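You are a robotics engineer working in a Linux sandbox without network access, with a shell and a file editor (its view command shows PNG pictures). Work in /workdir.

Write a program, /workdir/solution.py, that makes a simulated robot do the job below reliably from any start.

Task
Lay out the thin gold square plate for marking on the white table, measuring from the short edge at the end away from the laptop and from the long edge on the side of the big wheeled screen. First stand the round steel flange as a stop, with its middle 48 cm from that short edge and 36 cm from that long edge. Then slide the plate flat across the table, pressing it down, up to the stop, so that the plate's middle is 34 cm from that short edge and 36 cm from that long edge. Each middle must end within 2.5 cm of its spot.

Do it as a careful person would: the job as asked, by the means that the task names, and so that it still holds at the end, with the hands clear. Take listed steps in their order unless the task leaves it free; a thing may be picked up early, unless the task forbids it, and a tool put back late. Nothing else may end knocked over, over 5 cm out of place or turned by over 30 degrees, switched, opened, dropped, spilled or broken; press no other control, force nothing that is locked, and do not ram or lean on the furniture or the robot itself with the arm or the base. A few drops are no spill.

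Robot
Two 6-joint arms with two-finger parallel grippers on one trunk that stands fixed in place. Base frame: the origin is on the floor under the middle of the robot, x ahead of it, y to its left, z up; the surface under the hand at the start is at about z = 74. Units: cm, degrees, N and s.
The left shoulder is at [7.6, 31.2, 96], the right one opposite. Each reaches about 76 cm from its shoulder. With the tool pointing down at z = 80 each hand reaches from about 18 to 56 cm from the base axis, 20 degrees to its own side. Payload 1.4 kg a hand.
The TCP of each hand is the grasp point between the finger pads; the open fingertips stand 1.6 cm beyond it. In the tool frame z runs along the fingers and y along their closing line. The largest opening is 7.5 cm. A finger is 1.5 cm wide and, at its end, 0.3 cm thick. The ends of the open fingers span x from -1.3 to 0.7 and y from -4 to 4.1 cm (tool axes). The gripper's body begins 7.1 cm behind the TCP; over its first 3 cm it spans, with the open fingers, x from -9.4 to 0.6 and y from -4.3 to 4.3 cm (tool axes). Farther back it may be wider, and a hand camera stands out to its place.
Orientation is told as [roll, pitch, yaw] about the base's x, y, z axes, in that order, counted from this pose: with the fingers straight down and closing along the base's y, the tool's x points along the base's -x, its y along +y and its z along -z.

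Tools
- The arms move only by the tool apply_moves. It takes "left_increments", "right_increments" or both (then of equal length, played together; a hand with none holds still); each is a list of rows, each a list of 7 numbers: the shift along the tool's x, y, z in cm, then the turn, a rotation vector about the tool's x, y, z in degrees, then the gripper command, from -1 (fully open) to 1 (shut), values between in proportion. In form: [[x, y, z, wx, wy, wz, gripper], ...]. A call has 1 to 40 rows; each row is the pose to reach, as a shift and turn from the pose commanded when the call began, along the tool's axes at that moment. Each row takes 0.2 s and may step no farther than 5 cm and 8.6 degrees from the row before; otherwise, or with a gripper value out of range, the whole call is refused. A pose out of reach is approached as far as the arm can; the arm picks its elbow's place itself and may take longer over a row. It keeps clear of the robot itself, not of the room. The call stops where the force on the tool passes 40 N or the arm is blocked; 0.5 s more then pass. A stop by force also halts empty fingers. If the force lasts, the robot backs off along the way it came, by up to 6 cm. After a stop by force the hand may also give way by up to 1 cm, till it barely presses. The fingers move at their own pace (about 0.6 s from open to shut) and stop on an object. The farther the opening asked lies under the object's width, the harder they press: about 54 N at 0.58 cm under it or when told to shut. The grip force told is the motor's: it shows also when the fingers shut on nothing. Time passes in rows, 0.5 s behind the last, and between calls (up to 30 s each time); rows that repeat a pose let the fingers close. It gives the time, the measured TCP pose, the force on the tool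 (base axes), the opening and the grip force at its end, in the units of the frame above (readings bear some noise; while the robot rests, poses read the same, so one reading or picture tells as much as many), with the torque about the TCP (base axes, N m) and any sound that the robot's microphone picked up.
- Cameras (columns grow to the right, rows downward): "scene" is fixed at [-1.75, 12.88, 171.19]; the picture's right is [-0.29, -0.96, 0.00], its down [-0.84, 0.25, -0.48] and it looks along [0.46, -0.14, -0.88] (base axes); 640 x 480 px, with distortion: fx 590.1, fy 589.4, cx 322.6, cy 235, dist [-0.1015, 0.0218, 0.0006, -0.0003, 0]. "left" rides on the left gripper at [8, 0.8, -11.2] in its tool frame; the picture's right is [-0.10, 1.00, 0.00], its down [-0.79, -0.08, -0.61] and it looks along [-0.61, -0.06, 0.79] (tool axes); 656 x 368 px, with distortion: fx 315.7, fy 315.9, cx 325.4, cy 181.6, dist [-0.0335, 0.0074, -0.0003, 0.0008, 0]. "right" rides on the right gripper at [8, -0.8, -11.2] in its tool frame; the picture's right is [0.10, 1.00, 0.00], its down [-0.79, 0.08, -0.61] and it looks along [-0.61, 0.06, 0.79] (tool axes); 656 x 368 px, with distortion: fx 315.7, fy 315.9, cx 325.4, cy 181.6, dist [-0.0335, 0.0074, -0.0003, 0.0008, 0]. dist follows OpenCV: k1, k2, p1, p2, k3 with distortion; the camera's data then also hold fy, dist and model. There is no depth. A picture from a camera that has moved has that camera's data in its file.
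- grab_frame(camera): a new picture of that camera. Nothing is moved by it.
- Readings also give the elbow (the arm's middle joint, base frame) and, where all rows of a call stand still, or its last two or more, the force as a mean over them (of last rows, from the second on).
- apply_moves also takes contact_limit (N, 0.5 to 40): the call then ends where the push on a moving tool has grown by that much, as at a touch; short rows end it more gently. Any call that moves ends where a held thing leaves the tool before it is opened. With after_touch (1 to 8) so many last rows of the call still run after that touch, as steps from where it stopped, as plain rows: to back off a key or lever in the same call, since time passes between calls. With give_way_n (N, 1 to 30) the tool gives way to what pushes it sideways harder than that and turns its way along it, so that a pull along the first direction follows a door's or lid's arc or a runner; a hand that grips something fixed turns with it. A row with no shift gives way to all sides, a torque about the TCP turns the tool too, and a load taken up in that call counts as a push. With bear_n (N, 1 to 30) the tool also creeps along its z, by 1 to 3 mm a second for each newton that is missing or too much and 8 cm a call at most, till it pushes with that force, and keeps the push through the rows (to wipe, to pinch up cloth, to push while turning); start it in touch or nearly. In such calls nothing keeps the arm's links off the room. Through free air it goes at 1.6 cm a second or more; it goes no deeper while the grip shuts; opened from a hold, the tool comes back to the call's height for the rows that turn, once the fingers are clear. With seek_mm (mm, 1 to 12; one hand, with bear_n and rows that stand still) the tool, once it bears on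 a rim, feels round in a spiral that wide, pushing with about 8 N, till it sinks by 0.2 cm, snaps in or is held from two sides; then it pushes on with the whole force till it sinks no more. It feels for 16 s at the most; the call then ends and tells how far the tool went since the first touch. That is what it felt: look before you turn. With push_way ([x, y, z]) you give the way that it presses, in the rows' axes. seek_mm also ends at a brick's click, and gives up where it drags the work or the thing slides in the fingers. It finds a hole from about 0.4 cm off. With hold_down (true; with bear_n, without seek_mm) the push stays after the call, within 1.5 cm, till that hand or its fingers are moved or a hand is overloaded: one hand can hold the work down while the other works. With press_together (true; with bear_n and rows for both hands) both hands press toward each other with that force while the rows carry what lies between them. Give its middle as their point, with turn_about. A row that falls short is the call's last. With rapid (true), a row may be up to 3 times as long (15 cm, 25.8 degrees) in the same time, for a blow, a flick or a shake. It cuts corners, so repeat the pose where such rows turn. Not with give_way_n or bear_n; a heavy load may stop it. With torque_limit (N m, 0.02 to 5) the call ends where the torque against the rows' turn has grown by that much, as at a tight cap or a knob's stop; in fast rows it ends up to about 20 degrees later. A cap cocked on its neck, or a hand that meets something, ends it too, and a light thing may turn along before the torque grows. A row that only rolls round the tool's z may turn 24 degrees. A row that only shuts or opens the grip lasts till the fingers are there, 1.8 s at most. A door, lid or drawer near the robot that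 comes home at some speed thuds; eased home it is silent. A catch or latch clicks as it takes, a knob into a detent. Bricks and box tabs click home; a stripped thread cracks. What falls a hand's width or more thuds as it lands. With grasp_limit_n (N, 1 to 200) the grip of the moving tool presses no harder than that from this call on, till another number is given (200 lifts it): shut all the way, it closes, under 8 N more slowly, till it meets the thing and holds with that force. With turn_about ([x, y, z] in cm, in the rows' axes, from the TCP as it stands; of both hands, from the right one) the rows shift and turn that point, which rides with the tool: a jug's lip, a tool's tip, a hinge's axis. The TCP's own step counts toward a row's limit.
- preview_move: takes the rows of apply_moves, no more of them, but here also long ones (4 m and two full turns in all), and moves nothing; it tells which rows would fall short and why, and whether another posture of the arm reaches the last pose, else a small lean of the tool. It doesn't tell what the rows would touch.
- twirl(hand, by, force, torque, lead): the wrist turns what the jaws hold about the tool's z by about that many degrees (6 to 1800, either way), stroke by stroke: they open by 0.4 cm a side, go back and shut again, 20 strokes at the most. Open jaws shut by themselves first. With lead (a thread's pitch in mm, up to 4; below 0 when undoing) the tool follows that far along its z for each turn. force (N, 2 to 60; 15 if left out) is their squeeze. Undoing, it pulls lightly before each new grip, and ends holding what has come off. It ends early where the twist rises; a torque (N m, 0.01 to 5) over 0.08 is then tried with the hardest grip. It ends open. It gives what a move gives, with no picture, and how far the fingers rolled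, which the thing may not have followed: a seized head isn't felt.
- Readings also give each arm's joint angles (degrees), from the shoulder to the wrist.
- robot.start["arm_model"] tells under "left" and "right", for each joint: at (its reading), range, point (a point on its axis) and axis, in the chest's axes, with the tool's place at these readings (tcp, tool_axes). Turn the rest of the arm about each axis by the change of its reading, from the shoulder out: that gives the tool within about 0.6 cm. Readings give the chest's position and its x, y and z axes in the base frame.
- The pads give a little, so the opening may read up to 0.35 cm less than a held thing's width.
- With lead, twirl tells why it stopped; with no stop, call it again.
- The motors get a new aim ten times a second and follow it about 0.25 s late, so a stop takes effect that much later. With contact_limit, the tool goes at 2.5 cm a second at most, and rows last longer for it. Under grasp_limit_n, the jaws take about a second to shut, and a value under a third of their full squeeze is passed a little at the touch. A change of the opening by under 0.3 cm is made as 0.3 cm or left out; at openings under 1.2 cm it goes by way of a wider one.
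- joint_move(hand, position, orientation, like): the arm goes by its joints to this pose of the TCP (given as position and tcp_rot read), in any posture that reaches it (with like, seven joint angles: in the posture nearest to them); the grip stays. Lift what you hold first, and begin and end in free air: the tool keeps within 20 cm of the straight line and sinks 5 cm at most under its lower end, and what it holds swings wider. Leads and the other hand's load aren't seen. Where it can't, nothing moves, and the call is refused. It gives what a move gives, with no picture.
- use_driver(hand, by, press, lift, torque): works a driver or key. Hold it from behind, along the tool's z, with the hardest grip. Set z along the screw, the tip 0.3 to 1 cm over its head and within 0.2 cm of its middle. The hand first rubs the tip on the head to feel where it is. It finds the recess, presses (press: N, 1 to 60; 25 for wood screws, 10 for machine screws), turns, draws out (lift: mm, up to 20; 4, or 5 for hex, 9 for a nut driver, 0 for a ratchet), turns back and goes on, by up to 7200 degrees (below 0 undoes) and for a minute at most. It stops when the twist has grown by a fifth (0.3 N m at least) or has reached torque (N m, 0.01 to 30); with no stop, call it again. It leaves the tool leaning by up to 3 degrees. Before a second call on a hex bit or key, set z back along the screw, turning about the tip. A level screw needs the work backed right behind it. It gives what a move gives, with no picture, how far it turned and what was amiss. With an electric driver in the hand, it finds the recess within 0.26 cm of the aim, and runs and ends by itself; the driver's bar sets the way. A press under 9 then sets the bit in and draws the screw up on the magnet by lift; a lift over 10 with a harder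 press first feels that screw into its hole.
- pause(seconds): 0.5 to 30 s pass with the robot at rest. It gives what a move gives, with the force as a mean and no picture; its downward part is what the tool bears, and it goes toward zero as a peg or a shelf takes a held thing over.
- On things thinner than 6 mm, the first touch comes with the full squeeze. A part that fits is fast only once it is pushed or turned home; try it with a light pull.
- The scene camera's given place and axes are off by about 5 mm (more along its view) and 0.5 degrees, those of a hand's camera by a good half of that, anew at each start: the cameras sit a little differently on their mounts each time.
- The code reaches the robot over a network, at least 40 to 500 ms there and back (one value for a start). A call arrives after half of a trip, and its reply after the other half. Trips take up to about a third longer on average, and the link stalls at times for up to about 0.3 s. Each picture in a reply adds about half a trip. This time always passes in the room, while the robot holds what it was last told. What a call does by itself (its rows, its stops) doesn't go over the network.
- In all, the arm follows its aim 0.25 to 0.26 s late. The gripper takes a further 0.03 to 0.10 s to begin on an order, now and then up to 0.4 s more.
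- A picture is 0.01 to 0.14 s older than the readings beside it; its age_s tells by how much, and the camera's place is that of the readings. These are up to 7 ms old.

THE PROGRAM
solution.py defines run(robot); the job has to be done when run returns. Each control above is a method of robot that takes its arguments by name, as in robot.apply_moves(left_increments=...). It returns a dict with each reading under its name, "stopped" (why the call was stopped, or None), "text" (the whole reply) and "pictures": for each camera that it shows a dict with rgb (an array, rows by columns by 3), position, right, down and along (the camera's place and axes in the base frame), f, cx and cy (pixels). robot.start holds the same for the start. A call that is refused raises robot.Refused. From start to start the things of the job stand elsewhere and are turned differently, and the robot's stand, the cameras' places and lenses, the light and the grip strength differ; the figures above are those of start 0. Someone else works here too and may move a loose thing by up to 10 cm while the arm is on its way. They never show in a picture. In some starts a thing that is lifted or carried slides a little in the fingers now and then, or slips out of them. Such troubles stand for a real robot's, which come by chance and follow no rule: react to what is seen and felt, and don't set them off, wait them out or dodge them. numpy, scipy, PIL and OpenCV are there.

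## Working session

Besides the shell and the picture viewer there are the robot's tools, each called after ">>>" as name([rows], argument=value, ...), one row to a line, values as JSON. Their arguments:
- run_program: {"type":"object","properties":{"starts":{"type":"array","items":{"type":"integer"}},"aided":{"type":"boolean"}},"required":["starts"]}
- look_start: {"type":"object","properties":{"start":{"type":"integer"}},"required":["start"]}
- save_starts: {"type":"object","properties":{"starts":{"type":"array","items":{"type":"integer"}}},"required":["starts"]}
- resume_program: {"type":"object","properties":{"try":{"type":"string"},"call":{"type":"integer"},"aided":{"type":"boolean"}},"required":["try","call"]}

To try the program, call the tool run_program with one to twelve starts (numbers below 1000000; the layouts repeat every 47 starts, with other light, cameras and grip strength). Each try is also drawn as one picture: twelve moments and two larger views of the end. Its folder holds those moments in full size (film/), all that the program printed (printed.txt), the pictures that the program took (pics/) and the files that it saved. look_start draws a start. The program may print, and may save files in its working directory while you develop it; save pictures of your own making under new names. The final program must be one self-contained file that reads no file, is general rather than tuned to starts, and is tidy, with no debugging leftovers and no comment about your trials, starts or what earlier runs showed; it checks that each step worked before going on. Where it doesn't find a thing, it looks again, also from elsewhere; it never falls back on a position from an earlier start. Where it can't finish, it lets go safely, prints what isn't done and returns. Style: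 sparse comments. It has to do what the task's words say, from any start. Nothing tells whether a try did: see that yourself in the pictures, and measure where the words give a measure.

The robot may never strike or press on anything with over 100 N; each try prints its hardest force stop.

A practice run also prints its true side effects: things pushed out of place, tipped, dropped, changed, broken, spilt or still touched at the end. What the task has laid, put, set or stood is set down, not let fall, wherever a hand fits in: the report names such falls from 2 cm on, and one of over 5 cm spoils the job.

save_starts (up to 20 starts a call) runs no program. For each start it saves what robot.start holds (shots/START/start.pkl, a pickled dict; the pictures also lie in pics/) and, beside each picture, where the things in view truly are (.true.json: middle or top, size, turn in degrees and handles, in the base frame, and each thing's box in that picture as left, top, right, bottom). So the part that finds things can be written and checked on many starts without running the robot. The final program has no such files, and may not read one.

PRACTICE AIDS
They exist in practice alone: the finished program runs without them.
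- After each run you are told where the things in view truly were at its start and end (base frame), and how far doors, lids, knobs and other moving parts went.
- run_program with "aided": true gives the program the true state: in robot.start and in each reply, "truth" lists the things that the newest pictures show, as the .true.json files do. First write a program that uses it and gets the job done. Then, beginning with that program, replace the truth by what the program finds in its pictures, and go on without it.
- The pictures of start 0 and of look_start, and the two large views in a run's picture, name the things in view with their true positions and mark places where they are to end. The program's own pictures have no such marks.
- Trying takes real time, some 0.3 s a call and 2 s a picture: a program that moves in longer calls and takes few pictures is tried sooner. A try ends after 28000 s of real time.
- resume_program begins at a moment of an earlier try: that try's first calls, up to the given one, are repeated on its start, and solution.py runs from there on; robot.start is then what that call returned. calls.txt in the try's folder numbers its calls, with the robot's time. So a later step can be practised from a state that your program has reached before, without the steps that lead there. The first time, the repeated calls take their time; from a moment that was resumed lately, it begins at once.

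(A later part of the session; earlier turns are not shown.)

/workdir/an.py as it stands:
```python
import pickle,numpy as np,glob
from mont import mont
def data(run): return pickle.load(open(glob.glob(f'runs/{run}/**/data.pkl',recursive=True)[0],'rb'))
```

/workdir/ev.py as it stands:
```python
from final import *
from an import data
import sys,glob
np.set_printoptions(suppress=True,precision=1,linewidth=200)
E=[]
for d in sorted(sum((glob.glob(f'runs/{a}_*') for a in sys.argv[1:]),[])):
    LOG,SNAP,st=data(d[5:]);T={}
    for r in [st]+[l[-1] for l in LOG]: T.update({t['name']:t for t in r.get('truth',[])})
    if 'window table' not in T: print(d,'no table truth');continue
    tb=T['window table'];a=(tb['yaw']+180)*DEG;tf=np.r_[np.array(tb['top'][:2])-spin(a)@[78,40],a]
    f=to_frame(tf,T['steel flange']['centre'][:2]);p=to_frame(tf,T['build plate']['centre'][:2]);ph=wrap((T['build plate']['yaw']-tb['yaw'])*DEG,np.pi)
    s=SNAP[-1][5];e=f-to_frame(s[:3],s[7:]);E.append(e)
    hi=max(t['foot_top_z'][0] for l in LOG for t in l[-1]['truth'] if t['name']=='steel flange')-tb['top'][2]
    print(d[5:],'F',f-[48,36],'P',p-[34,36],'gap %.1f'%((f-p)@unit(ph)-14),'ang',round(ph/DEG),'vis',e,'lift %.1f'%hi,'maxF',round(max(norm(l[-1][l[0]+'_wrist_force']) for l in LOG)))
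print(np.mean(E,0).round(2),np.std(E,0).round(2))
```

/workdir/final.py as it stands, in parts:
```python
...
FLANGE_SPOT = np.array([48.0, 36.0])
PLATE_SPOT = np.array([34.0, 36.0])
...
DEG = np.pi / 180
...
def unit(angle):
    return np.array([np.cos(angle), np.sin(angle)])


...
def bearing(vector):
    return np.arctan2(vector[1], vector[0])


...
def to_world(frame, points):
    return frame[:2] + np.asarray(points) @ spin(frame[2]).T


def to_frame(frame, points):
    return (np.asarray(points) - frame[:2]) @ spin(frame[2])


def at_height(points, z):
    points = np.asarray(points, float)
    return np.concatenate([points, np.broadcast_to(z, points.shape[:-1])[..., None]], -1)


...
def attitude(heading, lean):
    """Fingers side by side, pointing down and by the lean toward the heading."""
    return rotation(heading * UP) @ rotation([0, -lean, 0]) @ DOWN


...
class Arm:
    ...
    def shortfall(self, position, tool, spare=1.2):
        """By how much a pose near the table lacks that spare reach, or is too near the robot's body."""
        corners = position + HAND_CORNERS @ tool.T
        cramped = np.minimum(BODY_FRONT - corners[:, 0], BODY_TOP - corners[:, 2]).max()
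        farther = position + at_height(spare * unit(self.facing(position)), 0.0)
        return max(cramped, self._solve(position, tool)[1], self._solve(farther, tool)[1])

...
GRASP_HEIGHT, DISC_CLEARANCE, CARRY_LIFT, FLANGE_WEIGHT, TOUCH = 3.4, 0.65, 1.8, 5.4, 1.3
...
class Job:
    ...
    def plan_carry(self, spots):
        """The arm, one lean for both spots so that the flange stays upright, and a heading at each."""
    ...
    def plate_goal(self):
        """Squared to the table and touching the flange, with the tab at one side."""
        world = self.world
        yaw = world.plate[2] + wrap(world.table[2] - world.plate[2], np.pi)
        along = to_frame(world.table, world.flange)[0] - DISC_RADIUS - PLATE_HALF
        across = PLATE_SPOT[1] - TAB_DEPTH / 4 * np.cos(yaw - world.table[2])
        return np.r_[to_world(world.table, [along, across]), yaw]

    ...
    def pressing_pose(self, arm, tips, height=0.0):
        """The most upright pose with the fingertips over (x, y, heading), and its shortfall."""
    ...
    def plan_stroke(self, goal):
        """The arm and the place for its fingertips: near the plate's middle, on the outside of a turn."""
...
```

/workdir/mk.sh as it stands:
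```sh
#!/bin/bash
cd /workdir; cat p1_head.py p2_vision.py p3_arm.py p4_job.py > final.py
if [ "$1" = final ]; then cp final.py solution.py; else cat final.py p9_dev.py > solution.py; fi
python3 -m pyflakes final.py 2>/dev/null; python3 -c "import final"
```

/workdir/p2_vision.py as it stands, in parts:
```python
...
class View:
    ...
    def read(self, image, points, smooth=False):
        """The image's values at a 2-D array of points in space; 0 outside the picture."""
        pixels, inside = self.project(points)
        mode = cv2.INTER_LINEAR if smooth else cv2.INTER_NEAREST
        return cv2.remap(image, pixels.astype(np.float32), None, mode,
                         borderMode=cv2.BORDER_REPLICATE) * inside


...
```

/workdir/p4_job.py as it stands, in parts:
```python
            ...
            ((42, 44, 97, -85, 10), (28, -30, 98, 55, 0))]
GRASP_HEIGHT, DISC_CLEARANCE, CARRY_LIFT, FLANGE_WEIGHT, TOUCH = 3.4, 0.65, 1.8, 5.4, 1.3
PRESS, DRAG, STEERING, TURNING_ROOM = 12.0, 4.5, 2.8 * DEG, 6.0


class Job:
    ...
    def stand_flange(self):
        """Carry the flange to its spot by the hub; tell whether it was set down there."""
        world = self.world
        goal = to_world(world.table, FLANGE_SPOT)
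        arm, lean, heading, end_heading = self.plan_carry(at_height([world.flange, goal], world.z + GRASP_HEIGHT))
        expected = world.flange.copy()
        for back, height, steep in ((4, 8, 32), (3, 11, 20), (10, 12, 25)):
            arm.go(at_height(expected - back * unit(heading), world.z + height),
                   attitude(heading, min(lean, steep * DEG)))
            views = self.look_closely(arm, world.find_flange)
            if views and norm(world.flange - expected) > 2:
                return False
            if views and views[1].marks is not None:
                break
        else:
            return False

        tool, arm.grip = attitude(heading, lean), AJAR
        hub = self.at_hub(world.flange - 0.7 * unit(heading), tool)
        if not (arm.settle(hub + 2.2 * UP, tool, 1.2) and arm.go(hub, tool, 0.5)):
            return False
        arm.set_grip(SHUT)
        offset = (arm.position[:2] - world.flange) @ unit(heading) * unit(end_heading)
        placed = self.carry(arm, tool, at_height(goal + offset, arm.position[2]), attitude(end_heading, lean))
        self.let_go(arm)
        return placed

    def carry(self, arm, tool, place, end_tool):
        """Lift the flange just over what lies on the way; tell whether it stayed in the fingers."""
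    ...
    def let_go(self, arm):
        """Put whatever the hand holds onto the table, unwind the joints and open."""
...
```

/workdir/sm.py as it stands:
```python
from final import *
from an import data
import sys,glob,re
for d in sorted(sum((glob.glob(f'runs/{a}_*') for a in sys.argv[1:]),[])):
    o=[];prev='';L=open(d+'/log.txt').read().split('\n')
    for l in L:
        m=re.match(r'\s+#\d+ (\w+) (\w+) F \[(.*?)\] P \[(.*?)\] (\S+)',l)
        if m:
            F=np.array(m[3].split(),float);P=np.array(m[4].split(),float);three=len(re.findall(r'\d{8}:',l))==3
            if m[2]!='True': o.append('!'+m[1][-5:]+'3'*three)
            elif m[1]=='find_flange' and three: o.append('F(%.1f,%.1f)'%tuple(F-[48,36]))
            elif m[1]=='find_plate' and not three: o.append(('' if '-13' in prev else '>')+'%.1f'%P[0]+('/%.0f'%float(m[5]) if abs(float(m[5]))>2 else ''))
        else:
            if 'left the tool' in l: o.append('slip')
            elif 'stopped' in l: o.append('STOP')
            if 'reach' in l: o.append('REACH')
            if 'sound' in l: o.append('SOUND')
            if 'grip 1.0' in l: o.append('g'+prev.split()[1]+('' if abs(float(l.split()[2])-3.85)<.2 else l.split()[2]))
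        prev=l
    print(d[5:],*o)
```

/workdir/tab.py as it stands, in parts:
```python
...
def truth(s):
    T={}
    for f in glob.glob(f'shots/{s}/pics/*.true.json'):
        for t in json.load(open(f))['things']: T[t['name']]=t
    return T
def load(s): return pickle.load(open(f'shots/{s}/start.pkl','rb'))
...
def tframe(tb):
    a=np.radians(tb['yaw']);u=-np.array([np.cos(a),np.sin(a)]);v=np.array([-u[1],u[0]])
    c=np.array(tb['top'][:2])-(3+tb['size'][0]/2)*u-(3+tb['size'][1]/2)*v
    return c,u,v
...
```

```bash
cd /workdir && python3 sm.py 020; python3 ev.py 020
```

```text
020_start30 !lange !lange !lange F(0.9,25.6) gl F(0.3,0.0) >17.7 >22.7 >28.4 >32.8 >34.3 F(0.4,0.0)
020_start31 gl F(0.3,-0.4) >17.8 >23.1 >28.4 >32.9 >34.6 F(0.4,-0.4)
020_start32 gl slip F(-2.0,19.1) gl F(0.2,-0.1) >17.8 >22.3 >27.4 >32.6 >34.0 >34.0 >34.2 F(0.3,-0.1)
020_start33 gr F(-0.5,1.0) gr F(-0.3,0.9) >17.8 >22.2 >27.2 >32.0 >33.8 F(-0.3,0.9)
020_start35 gl0.0 F(-6.4,24.9) gl F(-0.0,0.2) >17.8 >21.7 >28.3 >32.7 >34.0 F(-0.0,0.2)
020_start37 gr F(-1.4,1.1) gr F(-0.2,0.7) >17.7 >21.3 >27.9 >32.0 >33.9 F(-0.2,0.7)
020_start38 gl F(0.0,0.4) >18.4 F(0.0,0.4) >18.4 >24.0 >28.7 >32.4 >34.1 F(0.1,0.4)
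020_start40 gl F(0.2,0.5) >18.8 F(0.2,0.5) >19.7 >24.2 >27.6 >29.7 >32.2 >33.3 >34.2 F(0.2,0.5)
020_start41 gl F(-0.1,0.3) >17.8 >22.0 >28.0 >32.0 >33.6 >33.7 >34.0 F(-0.1,0.3)
020_start42 gl F(0.3,0.8) >17.9 >21.9 >26.7 >29.9 >33.1 >33.8 >33.8 >34.4 F(0.4,0.8)
020_start43 gl F(0.0,0.2) >17.7 >22.1 >28.1 >33.0 >33.0 >34.0 F(0.1,0.2)
020_start45 F(-19.6,21.9) gr F(-0.4,0.5) >17.6 >21.5 >26.8 >32.2 >33.4 >33.4 >33.8 F(-0.3,0.5)
020_start30 F [ 0.4 -0.1] P [0.4 0.3] gap -0.0 ang 0 vis [ 0.  -0.2] lift 1.5 maxF 17
020_start31 F [ 0.4 -0.4] P [0.6 0.7] gap -0.1 ang 0 vis [0. 0.] lift 1.6 maxF 18
020_start32 F [0.1 0.3] P [0.2 0.9] gap -0.0 ang 0 vis [-0.2  0.4] lift 1.4 maxF 17
020_start33 F [-0.2  0.8] P [-0.2  0.4] gap -0.0 ang 0 vis [ 0.1 -0.1] lift 1.6 maxF 17
020_start35 F [0.1 0.1] P [0.2 0.5] gap -0.1 ang 0 vis [ 0.1 -0. ] lift 1.1 maxF 17
020_start37 F [-0.1  0.6] P [0.1 0.2] gap -0.2 ang 0 vis [ 0.1 -0.1] lift 2.0 maxF 20
020_start38 F [0.  0.6] P [0.  1.1] gap -0.0 ang 0 vis [-0.1  0.2] lift 1.1 maxF 17
020_start40 F [0.3 0.5] P [0.3 0.6] gap -0.0 ang 0 vis [ 0.1 -0. ] lift 1.0 maxF 14
020_start41 F [0.  0.5] P [0.1 0.9] gap -0.0 ang -1 vis [0.1 0.2] lift 1.2 maxF 15
020_start42 F [0.2 0.9] P [0.3 0.7] gap -0.1 ang -2 vis [-0.2  0.1] lift 1.2 maxF 17
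020_start43 F [0.2 0.2] P [0.2 0.4] gap 0.0 ang 0 vis [0.1 0. ] lift 1.1 maxF 17
020_start45 F [-0.1  0.6] P [0.  0.6] gap -0.1 ang 0 vis [0.3 0. ] lift 1.7 maxF 15
[0. 0.] [0.1 0.2]
```

View /workdir/runs/020_start31/film.png

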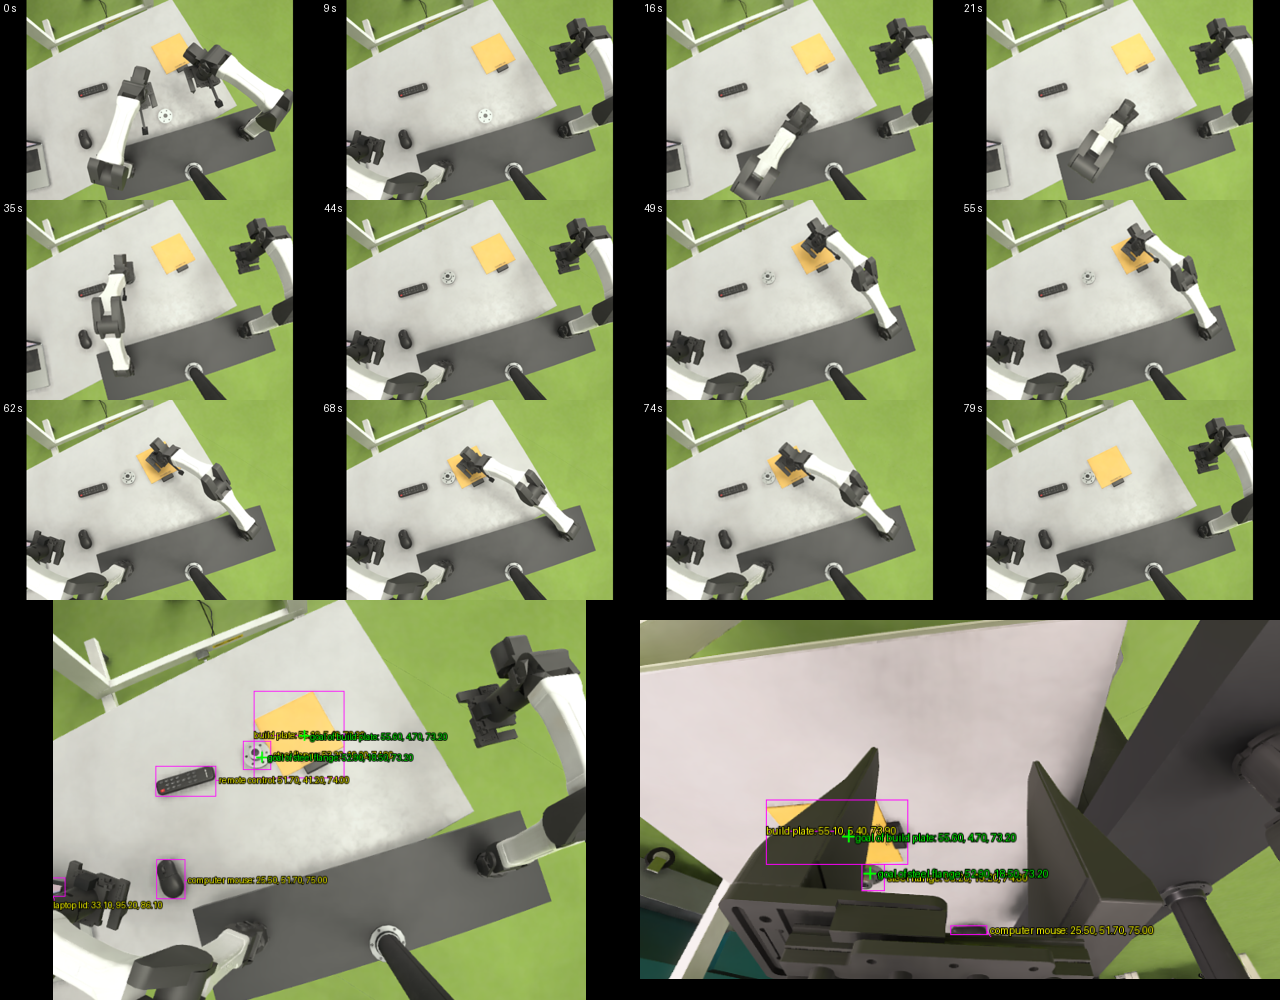

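```bash
cd /workdir; cat > x6.py <<'E'
from final import *
from tab import load,truth,tframe,S
from multiprocessing import Pool
class Rb: pass
def f(s):
    r=Rb();r.start=load(s);T=truth(s)
    job=Job(r);w=job.world
    a=(T['build plate']['yaw']+180)*DEG;pl=np.array(T['build plate']['centre'][:2])-1.25*unit(a+np.pi/2)
    if 'window table' not in T: return f'{s} no table'
    c,u,v=tframe(T['window table']);w.table[:]=[*c,bearing(u)];w.state[3]=T['window table']['top'][2]
    fl=np.array(T['steel flange']['centre'][:2]);spot=to_world(w.table,FLANGE_SPOT);o=[]
    for k in range(8):
        d=10*unit(k*np.pi/4)
        w.flange[:]=spot;w.plate[:]=[*(pl+d),a]
        arm,tips=job.plan_stroke(job.plate_goal());sf=job.pressing_pose(arm,tips)[2]
        if sf>.5: o.append(f'P{k}:{sf:.1f}@{(pl+d).round()}')
        try:
            arm,lean,h,h2=job.plan_carry(at_height([fl+d,spot],w.z+GRASP_HEIGHT))
            x=arm.shortfall(at_height(fl+d,w.z+3.4),attitude(h,lean),0);y=arm.shortfall(at_height(spot,w.z+3.4),attitude(h2,lean),0)
            if max(x,y)>.7: o.append(f'F{k}:{x:.0f}/{y:.0f}')
        except Failure: o.append(f'F{k}:FAIL@{(fl+d).round()}{to_frame(w.table,fl+d).round()}')
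    return f'{s} '+' '.join(o)
if __name__=='__main__':
    for l in Pool(2).map(f,range(47)):
        if len(l)>4: print(l)
E
time python3 x6.py
cat > t11.py <<'E'

FLANGE_SPOT += [-2.5, 3]
PLATE_SPOT += [-2.5, 3]
E
cat final.py p9_dev.py t11.py > solution.py; tail -1 runs/020_start43/calls.txt
```

```text
2 P4:0.7@[23. -3.]
5 no table
6 no table
9 no table
10 P4:1.6@[19.  6.]
11 P4:0.5@[22. -9.]
13 P4:0.5@[22. -1.]
22 P0:1.2@[71. -4.]
31 F3:1/0 F4:FAIL@[16.  5.][42. 75.] F5:FAIL@[19. -2.][35. 74.]
32 P4:0.5@[23. -6.]
38 P3:0.5@[24.  2.] P4:0.5@[21. -5.] P5:0.5@[ 24. -12.]
44 no table
48 76.4 s grab_frame
real	0m49.343s
user	1m33.715s
sys	0m0.179s
```

>>> resume_program(try="020_start43", call=45, aided=true)

```text
start 43: the program ran to its end; ended at 174 s after 66 calls; force stops 0; side effects: none; picture: runs/021_start43/film.png
truly, at the start (base frame, cm): steel flange middle [46.5, 15.5, 76.1], turned 174.0 degrees; window table top [90.5, 11.0, 74.4], turned -167.0 degrees; build plate middle [33.0, -7.0, 75.2], turned -167.0 degrees
truly, at the end (base frame, cm): steel flange middle [59.3, 2.3, 76.1], turned 168.0 degrees; window table top [90.5, 11.0, 74.4], turned -167.0 degrees; build plate middle [45.5, -0.2, 75.2], turned -167.0 degrees
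The flange is 45.6 cm from the short edge and 38.6 cm from the long edge.
The plate is 31.5 cm from the short edge and 37.9 cm from the long edge.
```

```bash
cd /workdir && python3 - <<'E'
import re
s=open('p4_job.py').read()
s=s.replace('''attitude(end_heading, lean))
        self.let_go(arm)
''','''attitude(end_heading, lean))
        if not placed:
            print(f"The flange has to be taken again ({arm.reply['stopped'] or 'its hub is not in the fingers'}).")
        self.let_go(arm)
''')
s=s.replace('''GRASP_HEIGHT, DISC_CLEARANCE, CARRY_LIFT, FLANGE_WEIGHT, TOUCH = 3.4, 0.65, 1.8, 5.4, 1.3
PRESS, DRAG, STEERING, TURNING_ROOM = 12.0, 4.5, 2.8 * DEG, 6.0
''','''GRASP_HEIGHT, DISC_CLEARANCE, CARRY_LIFT, TURNING_ROOM = 3.4, 0.65, 1.8, 6.0
FLANGE_WEIGHT, TOUCH, PRESS, DRAG = 5.4, 1.3, 12.0, 4.5
TURN_PER_CM = 2.8 * DEG
''').replace('STEERING','TURN_PER_CM')
open('p4_job.py','w').write(s)
for f in ('p1_head.py','p2_vision.py','p3_arm.py','p4_job.py'):
    s=open(f).read().strip('\n')+'\n'
    open(f,'w').write(('' if f.startswith('p1') else '\n\n')+s)
E
./mk.sh final; python3 -m pycodestyle --max-line-length=120 solution.py 2>&1 | head; awk 'length>120' solution.py; grep -n 'open(\|pickle\|truth\|#' solution.py; for c in $(grep -oE '\b[A-Z][A-Z_]{2,}\b' solution.py | sort -u); do n=$(grep -cw $c solution.py); [ $n -lt 2 ] && echo unused $c; done; wc -l solution.py; md5sum solution.py
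```

```text
python3.13: No module named pycodestyle
10:# Centimetres, radians and newtons. Spots are (from the short edge, from the long edge).
68:# ---------------------------------------------------------------- seeing
440:        # The laptop's end is the one out of reach; looking toward it, the screen is on the right.
474:        # A small shift that only a hand's camera shows is that hand's own error.
487:# ---------------------------------------------------------------- moving
646:# ---------------------------------------------------------------- the job
648:# Poses (x, y, z, heading, lean) of the left and the right hand that leave the work in view.
unused BORDER_CONSTANT
unused BORDER_REPLICATE
unused INTER_NEAREST
unused MORPH_ELLIPSE
unused MORPH_OPEN
unused WARP_INVERSE_MAP
888 solution.py
434c0cc8d7af44a9df68e9f5b63f4f79  solution.py
```

>>> run_program(starts=[1000,1001,1002,1003,1004,1005,1006,1007,1008,1009,1010,1011])

```text
start 1000: the program ran to its end; ended at 73 s after 45 calls; force stops 0; side effects: none; picture: runs/022_start1000/film.png
truly, at the start (base frame, cm): steel flange middle [50.6, 28.1, 76.2], turned 30.0 degrees; window table top [86.3, 24.8, 74.5], turned -160.0 degrees; build plate middle [31.4, -0.2, 75.3], turned -160.0 degrees
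truly, at the end (base frame, cm): steel flange middle [59.5, 11.3, 76.2], turned 15.0 degrees; window table top [86.3, 24.8, 74.5], turned -160.0 degrees; build plate middle [46.3, 6.8, 75.3], turned -159.0 degrees
The flange is 48.2 cm from the short edge and 36.3 cm from the long edge.
The plate is 34.1 cm from the short edge and 35.6 cm from the long edge.

start 1001: the program ran to its end; ended at 81 s after 45 calls; force stops 0; side effects: none; picture: runs/022_start1001/film.png
truly, at the start (base frame, cm): steel flange middle [53.8, 34.0, 75.1], turned -79.0 degrees; window table top [89.2, 28.6, 73.4], turned -159.0 degrees; build plate middle [34.7, 2.9, 74.2], turned -159.0 degrees
truly, at the end (base frame, cm): steel flange middle [62.8, 14.0, 75.1], turned -98.0 degrees; window table top [89.2, 28.6, 73.4], turned -159.0 degrees; build plate middle [49.5, 9.4, 74.2], turned -159.0 degrees
The flange is 48.0 cm from the short edge and 35.8 cm from the long edge.
The plate is 34.0 cm from the short edge and 35.1 cm from the long edge.

start 1002: the program ran to its end; ended at 96 s after 51 calls; force stops 0; side effects: none; picture: runs/022_start1002/film.png
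truly, at the start (base frame, cm): steel flange middle [45.1, 31.7, 74.8], turned 104.0 degrees; window table top [92.3, 19.7, 73.1], turned -163.0 degrees; build plate middle [36.3, -2.6, 73.9], turned -163.0 degrees
truly, at the end (base frame, cm): steel flange middle [65.0, 7.8, 74.8], turned 81.0 degrees; window table top [92.3, 19.7, 73.1], turned -163.0 degrees; build plate middle [51.7, 3.4, 73.9], turned -162.0 degrees
The flange is 48.4 cm from the short edge and 36.7 cm from the long edge.
The plate is 34.3 cm from the short edge and 35.3 cm from the long edge.

start 1003: the program ran to its end; ended at 70 s after 46 calls; force stops 0; side effects: none; picture: runs/022_start1003/film.png
truly, at the start (base frame, cm): steel flange middle [46.8, 7.9, 76.6], turned -96.0 degrees; window table top [89.2, 7.6, 74.9], turned -168.0 degrees; build plate middle [31.4, -9.7, 75.7], turned -168.0 degrees
truly, at the end (base frame, cm): steel flange middle [60.3, -2.4, 76.6], turned -111.0 degrees; window table top [89.2, 7.6, 74.9], turned -168.0 degrees; build plate middle [46.6, -5.3, 75.7], turned -167.0 degrees
The flange is 47.6 cm from the short edge and 36.4 cm from the long edge.
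The plate is 33.5 cm from the short edge and 35.2 cm from the long edge.

start 1004: the program ran to its end; ended at 70 s after 45 calls; force stops 0; side effects: none; picture: runs/022_start1004/film.png
truly, at the start (base frame, cm): steel flange middle [47.5, 23.9, 75.9], turned -63.0 degrees; window table top [94.9, 10.9, 74.2], turned -168.0 degrees; build plate middle [36.8, -5.5, 75.0], turned -168.0 degrees
truly, at the end (base frame, cm): steel flange middle [66.3, 0.8, 75.9], turned -80.0 degrees; window table top [94.9, 10.9, 74.2], turned -168.0 degrees; build plate middle [52.4, -1.3, 75.0], turned -168.0 degrees
The flange is 48.0 cm from the short edge and 35.8 cm from the long edge.
The plate is 33.9 cm from the short edge and 35.3 cm from the long edge.

start 1005: the program ran to its end; ended at 91 s after 58 calls; force stops 0; side effects: none; picture: runs/022_start1005/film.png
truly, at the start (base frame, cm): steel flange middle [52.9, 28.3, 76.0], turned 46.0 degrees; window table top [88.5, 18.5, 74.3], turned -167.0 degrees; build plate middle [31.0, 0.3, 75.1], turned -167.0 degrees
truly, at the end (base frame, cm): steel flange middle [60.4, 8.5, 76.0], turned 24.0 degrees; window table top [88.5, 18.5, 74.3], turned -167.0 degrees; build plate middle [46.7, 5.8, 75.1], turned -166.0 degrees
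The flange has to be taken again (stopped in row 10 (left hand): the held thing left the tool; the commanded pose is now the measured one).
The flange is 48.4 cm from the short edge and 36.6 cm from the long edge.
The plate is 34.3 cm from the short edge and 35.8 cm from the long edge.

start 1006: the program ran to its end; ended at 90 s after 62 calls; force stops 0; side effects: none; picture: runs/022_start1006/film.png
truly, at the start (base frame, cm): steel flange middle [42.6, 23.9, 75.8], turned -102.0 degrees; build plate middle [33.1, -2.7, 74.9], turned -163.0 degrees
truly, at the end (base frame, cm): steel flange middle [62.0, 7.4, 75.8], turned -115.0 degrees; window table top [89.2, 19.6, 74.1], turned -163.0 degrees; build plate middle [48.7, 3.2, 74.9], turned -163.0 degrees
The flange is 48.3 cm from the short edge and 36.4 cm from the long edge.
The plate is 34.4 cm from the short edge and 35.2 cm from the long edge.

start 1007: the program ran to its end; ended at 104 s after 64 calls; force stops 0; side effects: none; picture: runs/022_start1007/film.png
truly, at the start (base frame, cm): steel flange middle [49.2, 14.9, 75.7], turned -104.0 degrees; window table top [88.7, 6.0, 74.0], turned -170.0 degrees; build plate middle [30.3, -9.0, 74.8], turned -170.0 degrees
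truly, at the end (base frame, cm): steel flange middle [59.5, -2.8, 75.7], turned -124.0 degrees; window table top [88.7, 6.0, 74.0], turned -170.0 degrees; build plate middle [45.8, -5.0, 74.8], turned -170.0 degrees
The flange is 47.6 cm from the short edge and 36.5 cm from the long edge.
The plate is 33.7 cm from the short edge and 35.5 cm from the long edge.

start 1008: the program ran to its end; ended at 87 s after 55 calls; force stops 0; side effects: none; picture: runs/022_start1008/film.png
truly, at the start (base frame, cm): steel flange middle [53.8, 23.5, 76.1], turned -123.0 degrees; window table top [96.4, 6.5, 74.4], turned -171.0 degrees; build plate middle [37.7, -7.4, 75.2], turned -171.0 degrees
truly, at the end (base frame, cm): steel flange middle [67.7, -1.5, 76.1], turned -133.0 degrees; window table top [96.4, 6.5, 74.4], turned -171.0 degrees; build plate middle [53.9, -3.8, 75.2], turned -171.0 degrees
The flange is 48.4 cm from the short edge and 36.6 cm from the long edge.
The plate is 34.4 cm from the short edge and 35.4 cm from the long edge.

start 1009: the program ran to its end; ended at 69 s after 46 calls; force stops 0; side effects: none; picture: runs/022_start1009/film.png
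truly, at the start (base frame, cm): steel flange middle [55.5, 28.8, 76.5], turned 64.0 degrees; window table top [92.8, 20.0, 74.8], turned -162.0 degrees; build plate middle [36.8, -2.5, 75.6], turned -162.0 degrees
truly, at the end (base frame, cm): steel flange middle [65.5, 6.6, 76.5], turned 46.0 degrees; window table top [92.8, 20.0, 74.8], turned -162.0 degrees; build plate middle [51.7, 3.7, 75.6], turned -163.0 degrees
The flange is 47.9 cm from the short edge and 35.4 cm from the long edge.
The plate is 33.8 cm from the short edge and 35.6 cm from the long edge.

start 1010: the program ran to its end; ended at 72 s after 49 calls; force stops 0; side effects: none; picture: runs/022_start1010/film.png
truly, at the start (base frame, cm): steel flange middle [34.7, 25.6, 75.1], turned 117.0 degrees; window table top [87.9, 19.1, 73.4], turned -163.0 degrees; build plate middle [31.7, -2.7, 74.2], turned -163.0 degrees
truly, at the end (base frame, cm): steel flange middle [60.8, 7.0, 75.1], turned 102.0 degrees; window table top [87.9, 19.1, 73.4], turned -163.0 degrees; build plate middle [47.4, 3.1, 74.2], turned -163.0 degrees
The flange is 48.6 cm from the short edge and 36.2 cm from the long edge.
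The plate is 34.4 cm from the short edge and 35.2 cm from the long edge.

start 1011: the program ran to its end; ended at 73 s after 45 calls; force stops 0; side effects: none; picture: runs/022_start1011/film.png
truly, at the start (base frame, cm): steel flange middle [47.1, 24.5, 74.9], turned 128.0 degrees; window table top [91.8, 18.5, 73.2], turned -163.0 degrees; build plate middle [35.7, -3.7, 74.0], turned -163.0 degrees
truly, at the end (base frame, cm): steel flange middle [64.5, 6.4, 74.9], turned 113.0 degrees; window table top [91.8, 18.5, 73.2], turned -163.0 degrees; build plate middle [51.1, 2.3, 74.0], turned -163.0 degrees
The flange is 48.2 cm from the short edge and 36.5 cm from the long edge.
The plate is 34.3 cm from the short edge and 35.3 cm from the long edge.
```

>>> run_program(starts=[1012,1013,1014,1015,1016,1017,1018,1019,1020,1021,1022,1023])

```text
start 1012: the program ran to its end; ended at 107 s after 69 calls; force stops 0; side effects: none; picture: runs/023_start1012/film.png
truly, at the start (base frame, cm): steel flange middle [49.0, 24.2, 75.1], turned 123.0 degrees; window table top [91.8, 25.4, 73.4], turned -160.0 degrees; build plate middle [37.0, 0.2, 74.2], turned -160.0 degrees
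truly, at the end (base frame, cm): steel flange middle [64.9, 10.9, 75.1], turned 128.0 degrees; window table top [91.8, 25.4, 73.4], turned -160.0 degrees; build plate middle [51.7, 6.5, 74.2], turned -159.0 degrees
The flange has to be taken again (stopped in row 3 (left hand): the held thing left the tool; the commanded pose is now the measured one).
The flange is 47.7 cm from the short edge and 35.8 cm from the long edge.
The plate is 33.7 cm from the short edge and 35.1 cm from the long edge.

start 1013: the program ran to its end; ended at 73 s after 46 calls; force stops 0; side effects: none; picture: runs/023_start1013/film.png
truly, at the start (base frame, cm): steel flange middle [44.6, 27.9, 75.4], turned 14.0 degrees; window table top [88.8, 17.7, 73.8], turned -161.0 degrees; build plate middle [33.4, -6.0, 74.5], turned -161.0 degrees
truly, at the end (base frame, cm): steel flange middle [62.2, 3.6, 75.4], turned -11.0 degrees; window table top [88.8, 17.7, 73.8], turned -161.0 degrees; build plate middle [48.6, 0.3, 74.5], turned -161.0 degrees
The flange is 48.3 cm from the short edge and 35.1 cm from the long edge.
The plate is 34.2 cm from the short edge and 35.2 cm from the long edge.

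start 1014: the program ran to its end; ended at 75 s after 52 calls; force stops 0; side effects: none; picture: runs/023_start1014/film.png
truly, at the start (base frame, cm): steel flange middle [51.5, 27.5, 76.6], turned -169.0 degrees; window table top [92.6, 13.9, 74.9], turned -168.0 degrees; build plate middle [34.7, -3.0, 75.7], turned -168.0 degrees
truly, at the end (base frame, cm): steel flange middle [64.1, 4.2, 76.6], turned -180.0 degrees; window table top [92.6, 13.9, 74.9], turned -168.0 degrees; build plate middle [50.4, 1.3, 75.7], turned -168.0 degrees
The flange is 48.1 cm from the short edge and 36.3 cm from the long edge.
The plate is 34.1 cm from the short edge and 35.2 cm from the long edge.

start 1015: the program ran to its end; ended at 101 s after 63 calls; force stops 0; side effects: none; picture: runs/023_start1015/film.png
truly, at the start (base frame, cm): steel flange middle [43.9, 20.0, 74.9], turned -40.0 degrees; window table top [90.1, 11.5, 73.2], turned -167.0 degrees; build plate middle [32.5, -6.4, 74.0], turned -167.0 degrees
truly, at the end (base frame, cm): steel flange middle [62.2, 1.7, 74.9], turned -52.0 degrees; window table top [90.1, 11.5, 73.2], turned -167.0 degrees; build plate middle [48.6, -1.6, 74.0], turned -167.0 degrees
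The flange is 48.6 cm from the short edge and 36.7 cm from the long edge.
The plate is 34.5 cm from the short edge and 35.3 cm from the long edge.

start 1016: the program ran to its end; ended at 168 s after 102 calls; force stops 0; side effects: none; picture: runs/023_start1016/film.png
truly, at the start (base frame, cm): steel flange middle [54.4, 26.0, 76.1], turned 74.0 degrees; window table top [95.4, 13.2, 74.4], turned -166.0 degrees; build plate middle [37.2, 4.9, 75.2], turned -138.0 degrees
truly, at the end (base frame, cm): steel flange middle [67.4, 1.6, 76.1], turned 52.0 degrees; window table top [95.4, 13.2, 74.4], turned -166.0 degrees; build plate middle [53.6, -0.9, 75.2], turned -164.0 degrees
The flange has to be taken again (stopped in row 10 (left hand): the held thing left the tool; the commanded pose is now the measured one).
The flange has to be taken again (stopped in row 3 (left hand): the held thing left the tool; the commanded pose is now the measured one).
The flange is 47.9 cm from the short edge and 35.3 cm from the long edge.
The plate is 33.9 cm from the short edge and 34.9 cm from the long edge.

start 1017: the program ran to its end; ended at 95 s after 55 calls; force stops 0; side effects: none; picture: runs/023_start1017/film.png
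truly, at the start (base frame, cm): steel flange middle [54.5, 18.9, 75.6], turned 130.0 degrees; window table top [95.0, 13.9, 73.9], turned -163.0 degrees; build plate middle [38.9, -8.3, 74.7], turned -163.0 degrees
truly, at the end (base frame, cm): steel flange middle [67.9, 1.6, 75.6], turned 127.0 degrees; window table top [95.0, 13.9, 73.9], turned -163.0 degrees; build plate middle [54.5, -2.2, 74.7], turned -163.0 degrees
The flange is 48.5 cm from the short edge and 36.3 cm from the long edge.
The plate is 34.5 cm from the short edge and 35.4 cm from the long edge.

start 1018: the program ran to its end; ended at 79 s after 46 calls; force stops 0; side effects: none; picture: runs/023_start1018/film.png
truly, at the start (base frame, cm): steel flange middle [32.7, 4.4, 75.4], turned -149.0 degrees; window table top [49.8, 46.7, 73.7], turned -78.0 degrees; build plate middle [66.4, -11.3, 74.5], turned -78.0 degrees; computer mouse middle [32.6, 51.2, 75.6], turned -79.0 degrees; remote control middle [58.7, 40.7, 74.6], turned 1.0 degrees
truly, at the end (base frame, cm): steel flange middle [60.1, 18.7, 75.4], turned -118.0 degrees; window table top [49.8, 46.7, 73.7], turned -78.0 degrees; build plate middle [61.8, 4.8, 74.5], turned -79.0 degrees; computer mouse middle [32.6, 51.2, 75.6], turned -79.0 degrees; laptop lid middle [40.1, 94.6, 86.7], turned to 12.0 degrees (shut -89.0, open 12.0)
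truly, parts that move: laptop lid turns from -89 (shut) to 12 (open) degrees: 12 at the start, 12 to 12 on the way, 12 at the end
The flange is 48.0 cm from the short edge and 35.7 cm from the long edge.
The plate is 34.0 cm from the short edge and 35.6 cm from the long edge.

start 1019: the program ran to its end; ended at 81 s after 52 calls; force stops 0; side effects: none; picture: runs/023_start1019/film.png
truly, at the start (base frame, cm): steel flange middle [55.2, 23.1, 74.7], turned 143.0 degrees; window table top [90.5, 14.1, 73.0], turned -166.0 degrees; build plate middle [33.1, -4.4, 73.8], turned -166.0 degrees
truly, at the end (base frame, cm): steel flange middle [62.4, 3.2, 74.7], turned 117.0 degrees; window table top [90.5, 14.1, 73.0], turned -166.0 degrees; build plate middle [48.8, 0.5, 73.8], turned -167.0 degrees
The flange is 48.1 cm from the short edge and 35.9 cm from the long edge.
The plate is 34.2 cm from the short edge and 35.3 cm from the long edge.

start 1020: the program ran to its end; ended at 102 s after 64 calls; force stops 0; side effects: none; picture: runs/023_start1020/film.png
truly, at the start (base frame, cm): steel flange middle [41.7, 21.8, 75.4], turned -145.0 degrees; window table top [93.3, 7.8, 73.7], turned -170.0 degrees; build plate middle [34.9, -7.2, 74.5], turned -170.0 degrees
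truly, at the end (base frame, cm): steel flange middle [64.5, -0.5, 75.4], turned -169.0 degrees; build plate middle [50.8, -3.4, 74.5], turned -170.0 degrees
The flange is 48.1 cm from the short edge and 36.9 cm from the long edge.
The plate is 34.1 cm from the short edge and 35.3 cm from the long edge.

start 1021: the program ran to its end; ended at 102 s after 59 calls; force stops 0; side effects: none; picture: runs/023_start1021/film.png
truly, at the start (base frame, cm): steel flange middle [36.3, 2.7, 75.2], turned -17.0 degrees; window table top [47.7, 42.0, 73.5], turned -80.0 degrees; build plate middle [62.6, -16.5, 74.3], turned -80.0 degrees; remote control middle [56.4, 35.7, 74.4], turned -1.0 degrees; computer mouse middle [30.6, 46.9, 75.4], turned -81.0 degrees
truly, at the end (base frame, cm): steel flange middle [56.9, 13.6, 75.2], turned 19.0 degrees; window table top [47.7, 42.0, 73.5], turned -80.0 degrees; build plate middle [59.1, -0.2, 74.3], turned -81.0 degrees; computer mouse middle [30.6, 46.9, 75.4], turned -81.0 degrees; laptop lid middle [38.0, 90.2, 86.7], turned to 4.9 degrees (shut -89.0, open 12.0); laptop middle [24.6, 90.9, 74.2], turned -93.0 degrees
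truly, parts that move: laptop lid turns from -89 (shut) to 12 (open) degrees: 4.9 at the start, 4.9 to 4.9 on the way, 4.9 at the end
The flange is 48.2 cm from the short edge and 36.1 cm from the long edge.
The plate is 34.3 cm from the short edge and 35.1 cm from the long edge.

start 1022: the program ran to its end; ended at 78 s after 53 calls; force stops 0; side effects: none; picture: runs/023_start1022/film.png
truly, at the start (base frame, cm): steel flange middle [46.7, 26.9, 76.1], turned 24.0 degrees; window table top [90.3, 19.2, 74.4], turned -161.0 degrees; build plate middle [34.9, -4.7, 75.2], turned -161.0 degrees
truly, at the end (base frame, cm): steel flange middle [63.8, 5.8, 76.1], turned 19.0 degrees; window table top [90.3, 19.2, 74.4], turned -161.0 degrees; build plate middle [50.4, 1.7, 75.2], turned -161.0 degrees
The flange is 48.6 cm from the short edge and 35.9 cm from the long edge.
The plate is 34.5 cm from the short edge and 35.3 cm from the long edge.

start 1023: the program ran to its end; ended at 147 s after 82 calls; force stops 0; side effects: none; picture: runs/023_start1023/film.png
truly, at the start (base frame, cm): steel flange middle [45.0, 31.5, 75.0], turned 162.0 degrees; build plate middle [32.8, 4.8, 74.1], turned 145.0 degrees
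truly, at the end (base frame, cm): steel flange middle [65.2, 6.5, 75.0], turned 139.0 degrees; window table top [92.3, 19.1, 73.4], turned -162.0 degrees; build plate middle [51.9, 2.0, 74.1], turned -162.0 degrees
The flange is 48.2 cm from the short edge and 36.4 cm from the long edge.
The plate is 34.3 cm from the short edge and 35.0 cm from the long edge.
```

>>> run_program(starts=[1024,1025,1026,1027,1028,1029,1030,1031,1032,1033,1034])

```text
start 1024: the program ran to its end; ended at 77 s after 46 calls; force stops 0; side effects: none; picture: runs/024_start1024/film.png
truly, at the start (base frame, cm): steel flange middle [42.3, 18.7, 76.1], turned -96.0 degrees; window table top [91.2, 5.5, 74.4], turned -169.0 degrees; build plate middle [33.1, -10.7, 75.2], turned -169.0 degrees
truly, at the end (base frame, cm): steel flange middle [61.9, -3.9, 76.1], turned -124.0 degrees; window table top [91.2, 5.5, 74.4], turned -169.0 degrees; build plate middle [48.3, -6.8, 75.2], turned -169.0 degrees
The flange is 47.4 cm from the short edge and 36.5 cm from the long edge.
The plate is 33.4 cm from the short edge and 35.2 cm from the long edge.

start 1025: the program ran to its end; ended at 96 s after 60 calls; force stops 0; side effects: none; picture: runs/024_start1025/film.png
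truly, at the start (base frame, cm): steel flange middle [47.4, 25.1, 75.2], turned 105.0 degrees; window table top [86.7, 18.0, 73.5], turned -163.0 degrees; build plate middle [30.3, -3.6, 74.3], turned -163.0 degrees
truly, at the end (base frame, cm): steel flange middle [59.3, 6.3, 75.2], turned 84.0 degrees; window table top [86.7, 18.0, 73.5], turned -163.0 degrees; build plate middle [45.8, 2.6, 74.3], turned -163.0 degrees
The flange has to be taken again (stopped in row 12 (left hand): the held thing left the tool; the commanded pose is now the measured one).
The flange is 48.1 cm from the short edge and 36.4 cm from the long edge.
The plate is 34.1 cm from the short edge and 35.5 cm from the long edge.

start 1026: the program ran to its end; ended at 143 s after 90 calls; force stops 0; side effects: none; picture: runs/024_start1026/film.png
truly, at the start (base frame, cm): steel flange middle [54.4, 18.2, 75.0], turned 41.0 degrees; window table top [95.9, 12.6, 73.3], turned -164.0 degrees; build plate middle [32.1, -0.4, 74.1], turned -49.0 degrees
truly, at the end (base frame, cm): steel flange middle [68.1, 0.9, 75.0], turned 13.0 degrees; window table top [95.9, 12.6, 73.3], turned -164.0 degrees; build plate middle [55.1, -4.3, 74.1], turned 17.0 degrees
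The flange is 48.0 cm from the short edge and 36.6 cm from the long edge.
The plate is 34.0 cm from the short edge and 36.7 cm from the long edge.

start 1027: the program ran to its end; ended at 91 s after 52 calls; force stops 0; side effects: none; picture: runs/024_start1027/film.png
truly, at the start (base frame, cm): steel flange middle [44.2, 22.9, 75.8], turned 63.0 degrees; window table top [90.0, 6.6, 74.1], turned -168.0 degrees; build plate middle [32.1, -10.3, 74.9], turned -168.0 degrees
truly, at the end (base frame, cm): steel flange middle [61.6, -3.1, 75.8], turned 38.0 degrees; window table top [90.0, 6.6, 74.1], turned -168.0 degrees; build plate middle [47.9, -5.9, 74.9], turned -168.0 degrees
The flange is 48.1 cm from the short edge and 36.6 cm from the long edge.
The plate is 34.1 cm from the short edge and 35.4 cm from the long edge.

start 1028: the program ran to its end; ended at 75 s after 46 calls; force stops 0; side effects: none; picture: runs/024_start1028/film.png
truly, at the start (base frame, cm): steel flange middle [43.2, 20.5, 75.7], turned 146.0 degrees; window table top [91.8, 9.7, 74.0], turned -170.0 degrees; build plate middle [33.3, -4.8, 74.8], turned -170.0 degrees
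truly, at the end (base frame, cm): steel flange middle [63.1, 0.4, 75.7], turned 137.0 degrees; window table top [91.8, 9.7, 74.0], turned -170.0 degrees; build plate middle [49.2, -1.1, 74.8], turned -170.0 degrees
The flange is 48.1 cm from the short edge and 35.7 cm from the long edge.
The plate is 34.1 cm from the short edge and 35.4 cm from the long edge.

start 1029: the program ran to its end; ended at 92 s after 58 calls; force stops 0; side effects: none; picture: runs/024_start1029/film.png
truly, at the start (base frame, cm): steel flange middle [52.2, 31.1, 74.9], turned 178.0 degrees; window table top [93.0, 26.0, 73.2], turned -159.0 degrees; build plate middle [38.4, 0.1, 74.0], turned -159.0 degrees
truly, at the end (base frame, cm): steel flange middle [66.8, 12.1, 74.9], turned 157.0 degrees; window table top [93.0, 26.0, 73.2], turned -159.0 degrees; build plate middle [53.7, 7.4, 74.0], turned -160.0 degrees
The flange is 48.6 cm from the short edge and 36.5 cm from the long edge.
The plate is 34.6 cm from the short edge and 35.5 cm from the long edge.

start 1030: the program ran to its end; ended at 89 s after 45 calls; force stops 0; side effects: none; picture: runs/024_start1030/film.png
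truly, at the start (base frame, cm): steel flange middle [46.5, 15.5, 75.0], turned 174.0 degrees; window table top [90.5, 11.0, 73.4], turned -167.0 degrees; build plate middle [33.0, -7.0, 74.1], turned -167.0 degrees
truly, at the end (base frame, cm): steel flange middle [62.6, 0.4, 75.0], turned 168.0 degrees; window table top [90.5, 11.0, 73.4], turned -167.0 degrees; build plate middle [48.8, -2.1, 74.1], turned -167.0 degrees
The flange is 48.3 cm from the short edge and 35.9 cm from the long edge.
The plate is 34.3 cm from the short edge and 35.4 cm from the long edge.

start 1031: the program ran to its end; ended at 137 s after 79 calls; force stops 0; side effects: none; picture: runs/024_start1031/film.png
truly, at the start (base frame, cm): steel flange middle [52.3, 22.5, 76.0], turned -86.0 degrees; window table top [97.1, 5.8, 74.3], turned -167.0 degrees; build plate middle [39.4, -11.8, 75.1], turned -167.0 degrees
truly, at the end (base frame, cm): steel flange middle [69.0, -4.0, 76.0], turned -113.0 degrees; window table top [97.1, 5.8, 74.3], turned -167.0 degrees; build plate middle [55.4, -7.3, 75.1], turned -167.0 degrees
The flange has to be taken again (stopped in row 15 (right hand): the held thing left the tool; the commanded pose is now the measured one).
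The flange is 48.4 cm from the short edge and 36.7 cm from the long edge.
The plate is 34.4 cm from the short edge and 35.3 cm from the long edge.

start 1032: the program ran to its end; ended at 80 s after 45 calls; force stops 0; side effects: none; picture: runs/024_start1032/film.png
truly, at the start (base frame, cm): steel flange middle [45.7, 20.2, 74.9], turned 176.0 degrees; window table top [88.3, 7.1, 73.2], turned -170.0 degrees; build plate middle [29.9, -7.9, 74.0], turned -170.0 degrees
truly, at the end (base frame, cm): steel flange middle [59.5, -1.8, 74.9], turned 161.0 degrees; window table top [88.3, 7.1, 73.2], turned -170.0 degrees; build plate middle [45.7, -4.3, 74.0], turned -170.0 degrees
The flange is 48.0 cm from the short edge and 36.4 cm from the long edge.
The plate is 33.9 cm from the short edge and 35.1 cm from the long edge.

start 1033: the program ran to its end; ended at 80 s after 45 calls; force stops 0; side effects: none; picture: runs/024_start1033/film.png
truly, at the start (base frame, cm): steel flange middle [48.9, 19.5, 76.0], turned 135.0 degrees; window table top [92.3, 25.6, 74.3], turned -160.0 degrees; build plate middle [37.2, 0.9, 75.1], turned -160.0 degrees
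truly, at the end (base frame, cm): steel flange middle [65.1, 12.6, 76.0], turned 132.0 degrees; window table top [92.3, 25.6, 74.3], turned -160.0 degrees; build plate middle [51.9, 8.0, 75.1], turned -160.0 degrees
The flange is 47.9 cm from the short edge and 36.8 cm from the long edge.
The plate is 34.0 cm from the short edge and 35.7 cm from the long edge.

start 1034: the program ran to its end; ended at 121 s after 67 calls; force stops 0; side effects: none; picture: runs/024_start1034/film.png
truly, at the start (base frame, cm): steel flange middle [56.2, 19.2, 75.4], turned -59.0 degrees; window table top [91.1, 12.0, 73.7], turned -165.0 degrees; build plate middle [34.2, -7.8, 74.5], turned -165.0 degrees
truly, at the end (base frame, cm): steel flange middle [63.3, 0.2, 75.4], turned -70.0 degrees; window table top [91.1, 12.0, 73.7], turned -165.0 degrees; build plate middle [49.5, -2.7, 74.5], turned -165.0 degrees
The flange has to be taken again (stopped in row 10 (left hand): the held thing left the tool; the commanded pose is now the measured one).
The flange is 48.0 cm from the short edge and 35.8 cm from the long edge.
The plate is 33.9 cm from the short edge and 35.3 cm from the long edge.
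```

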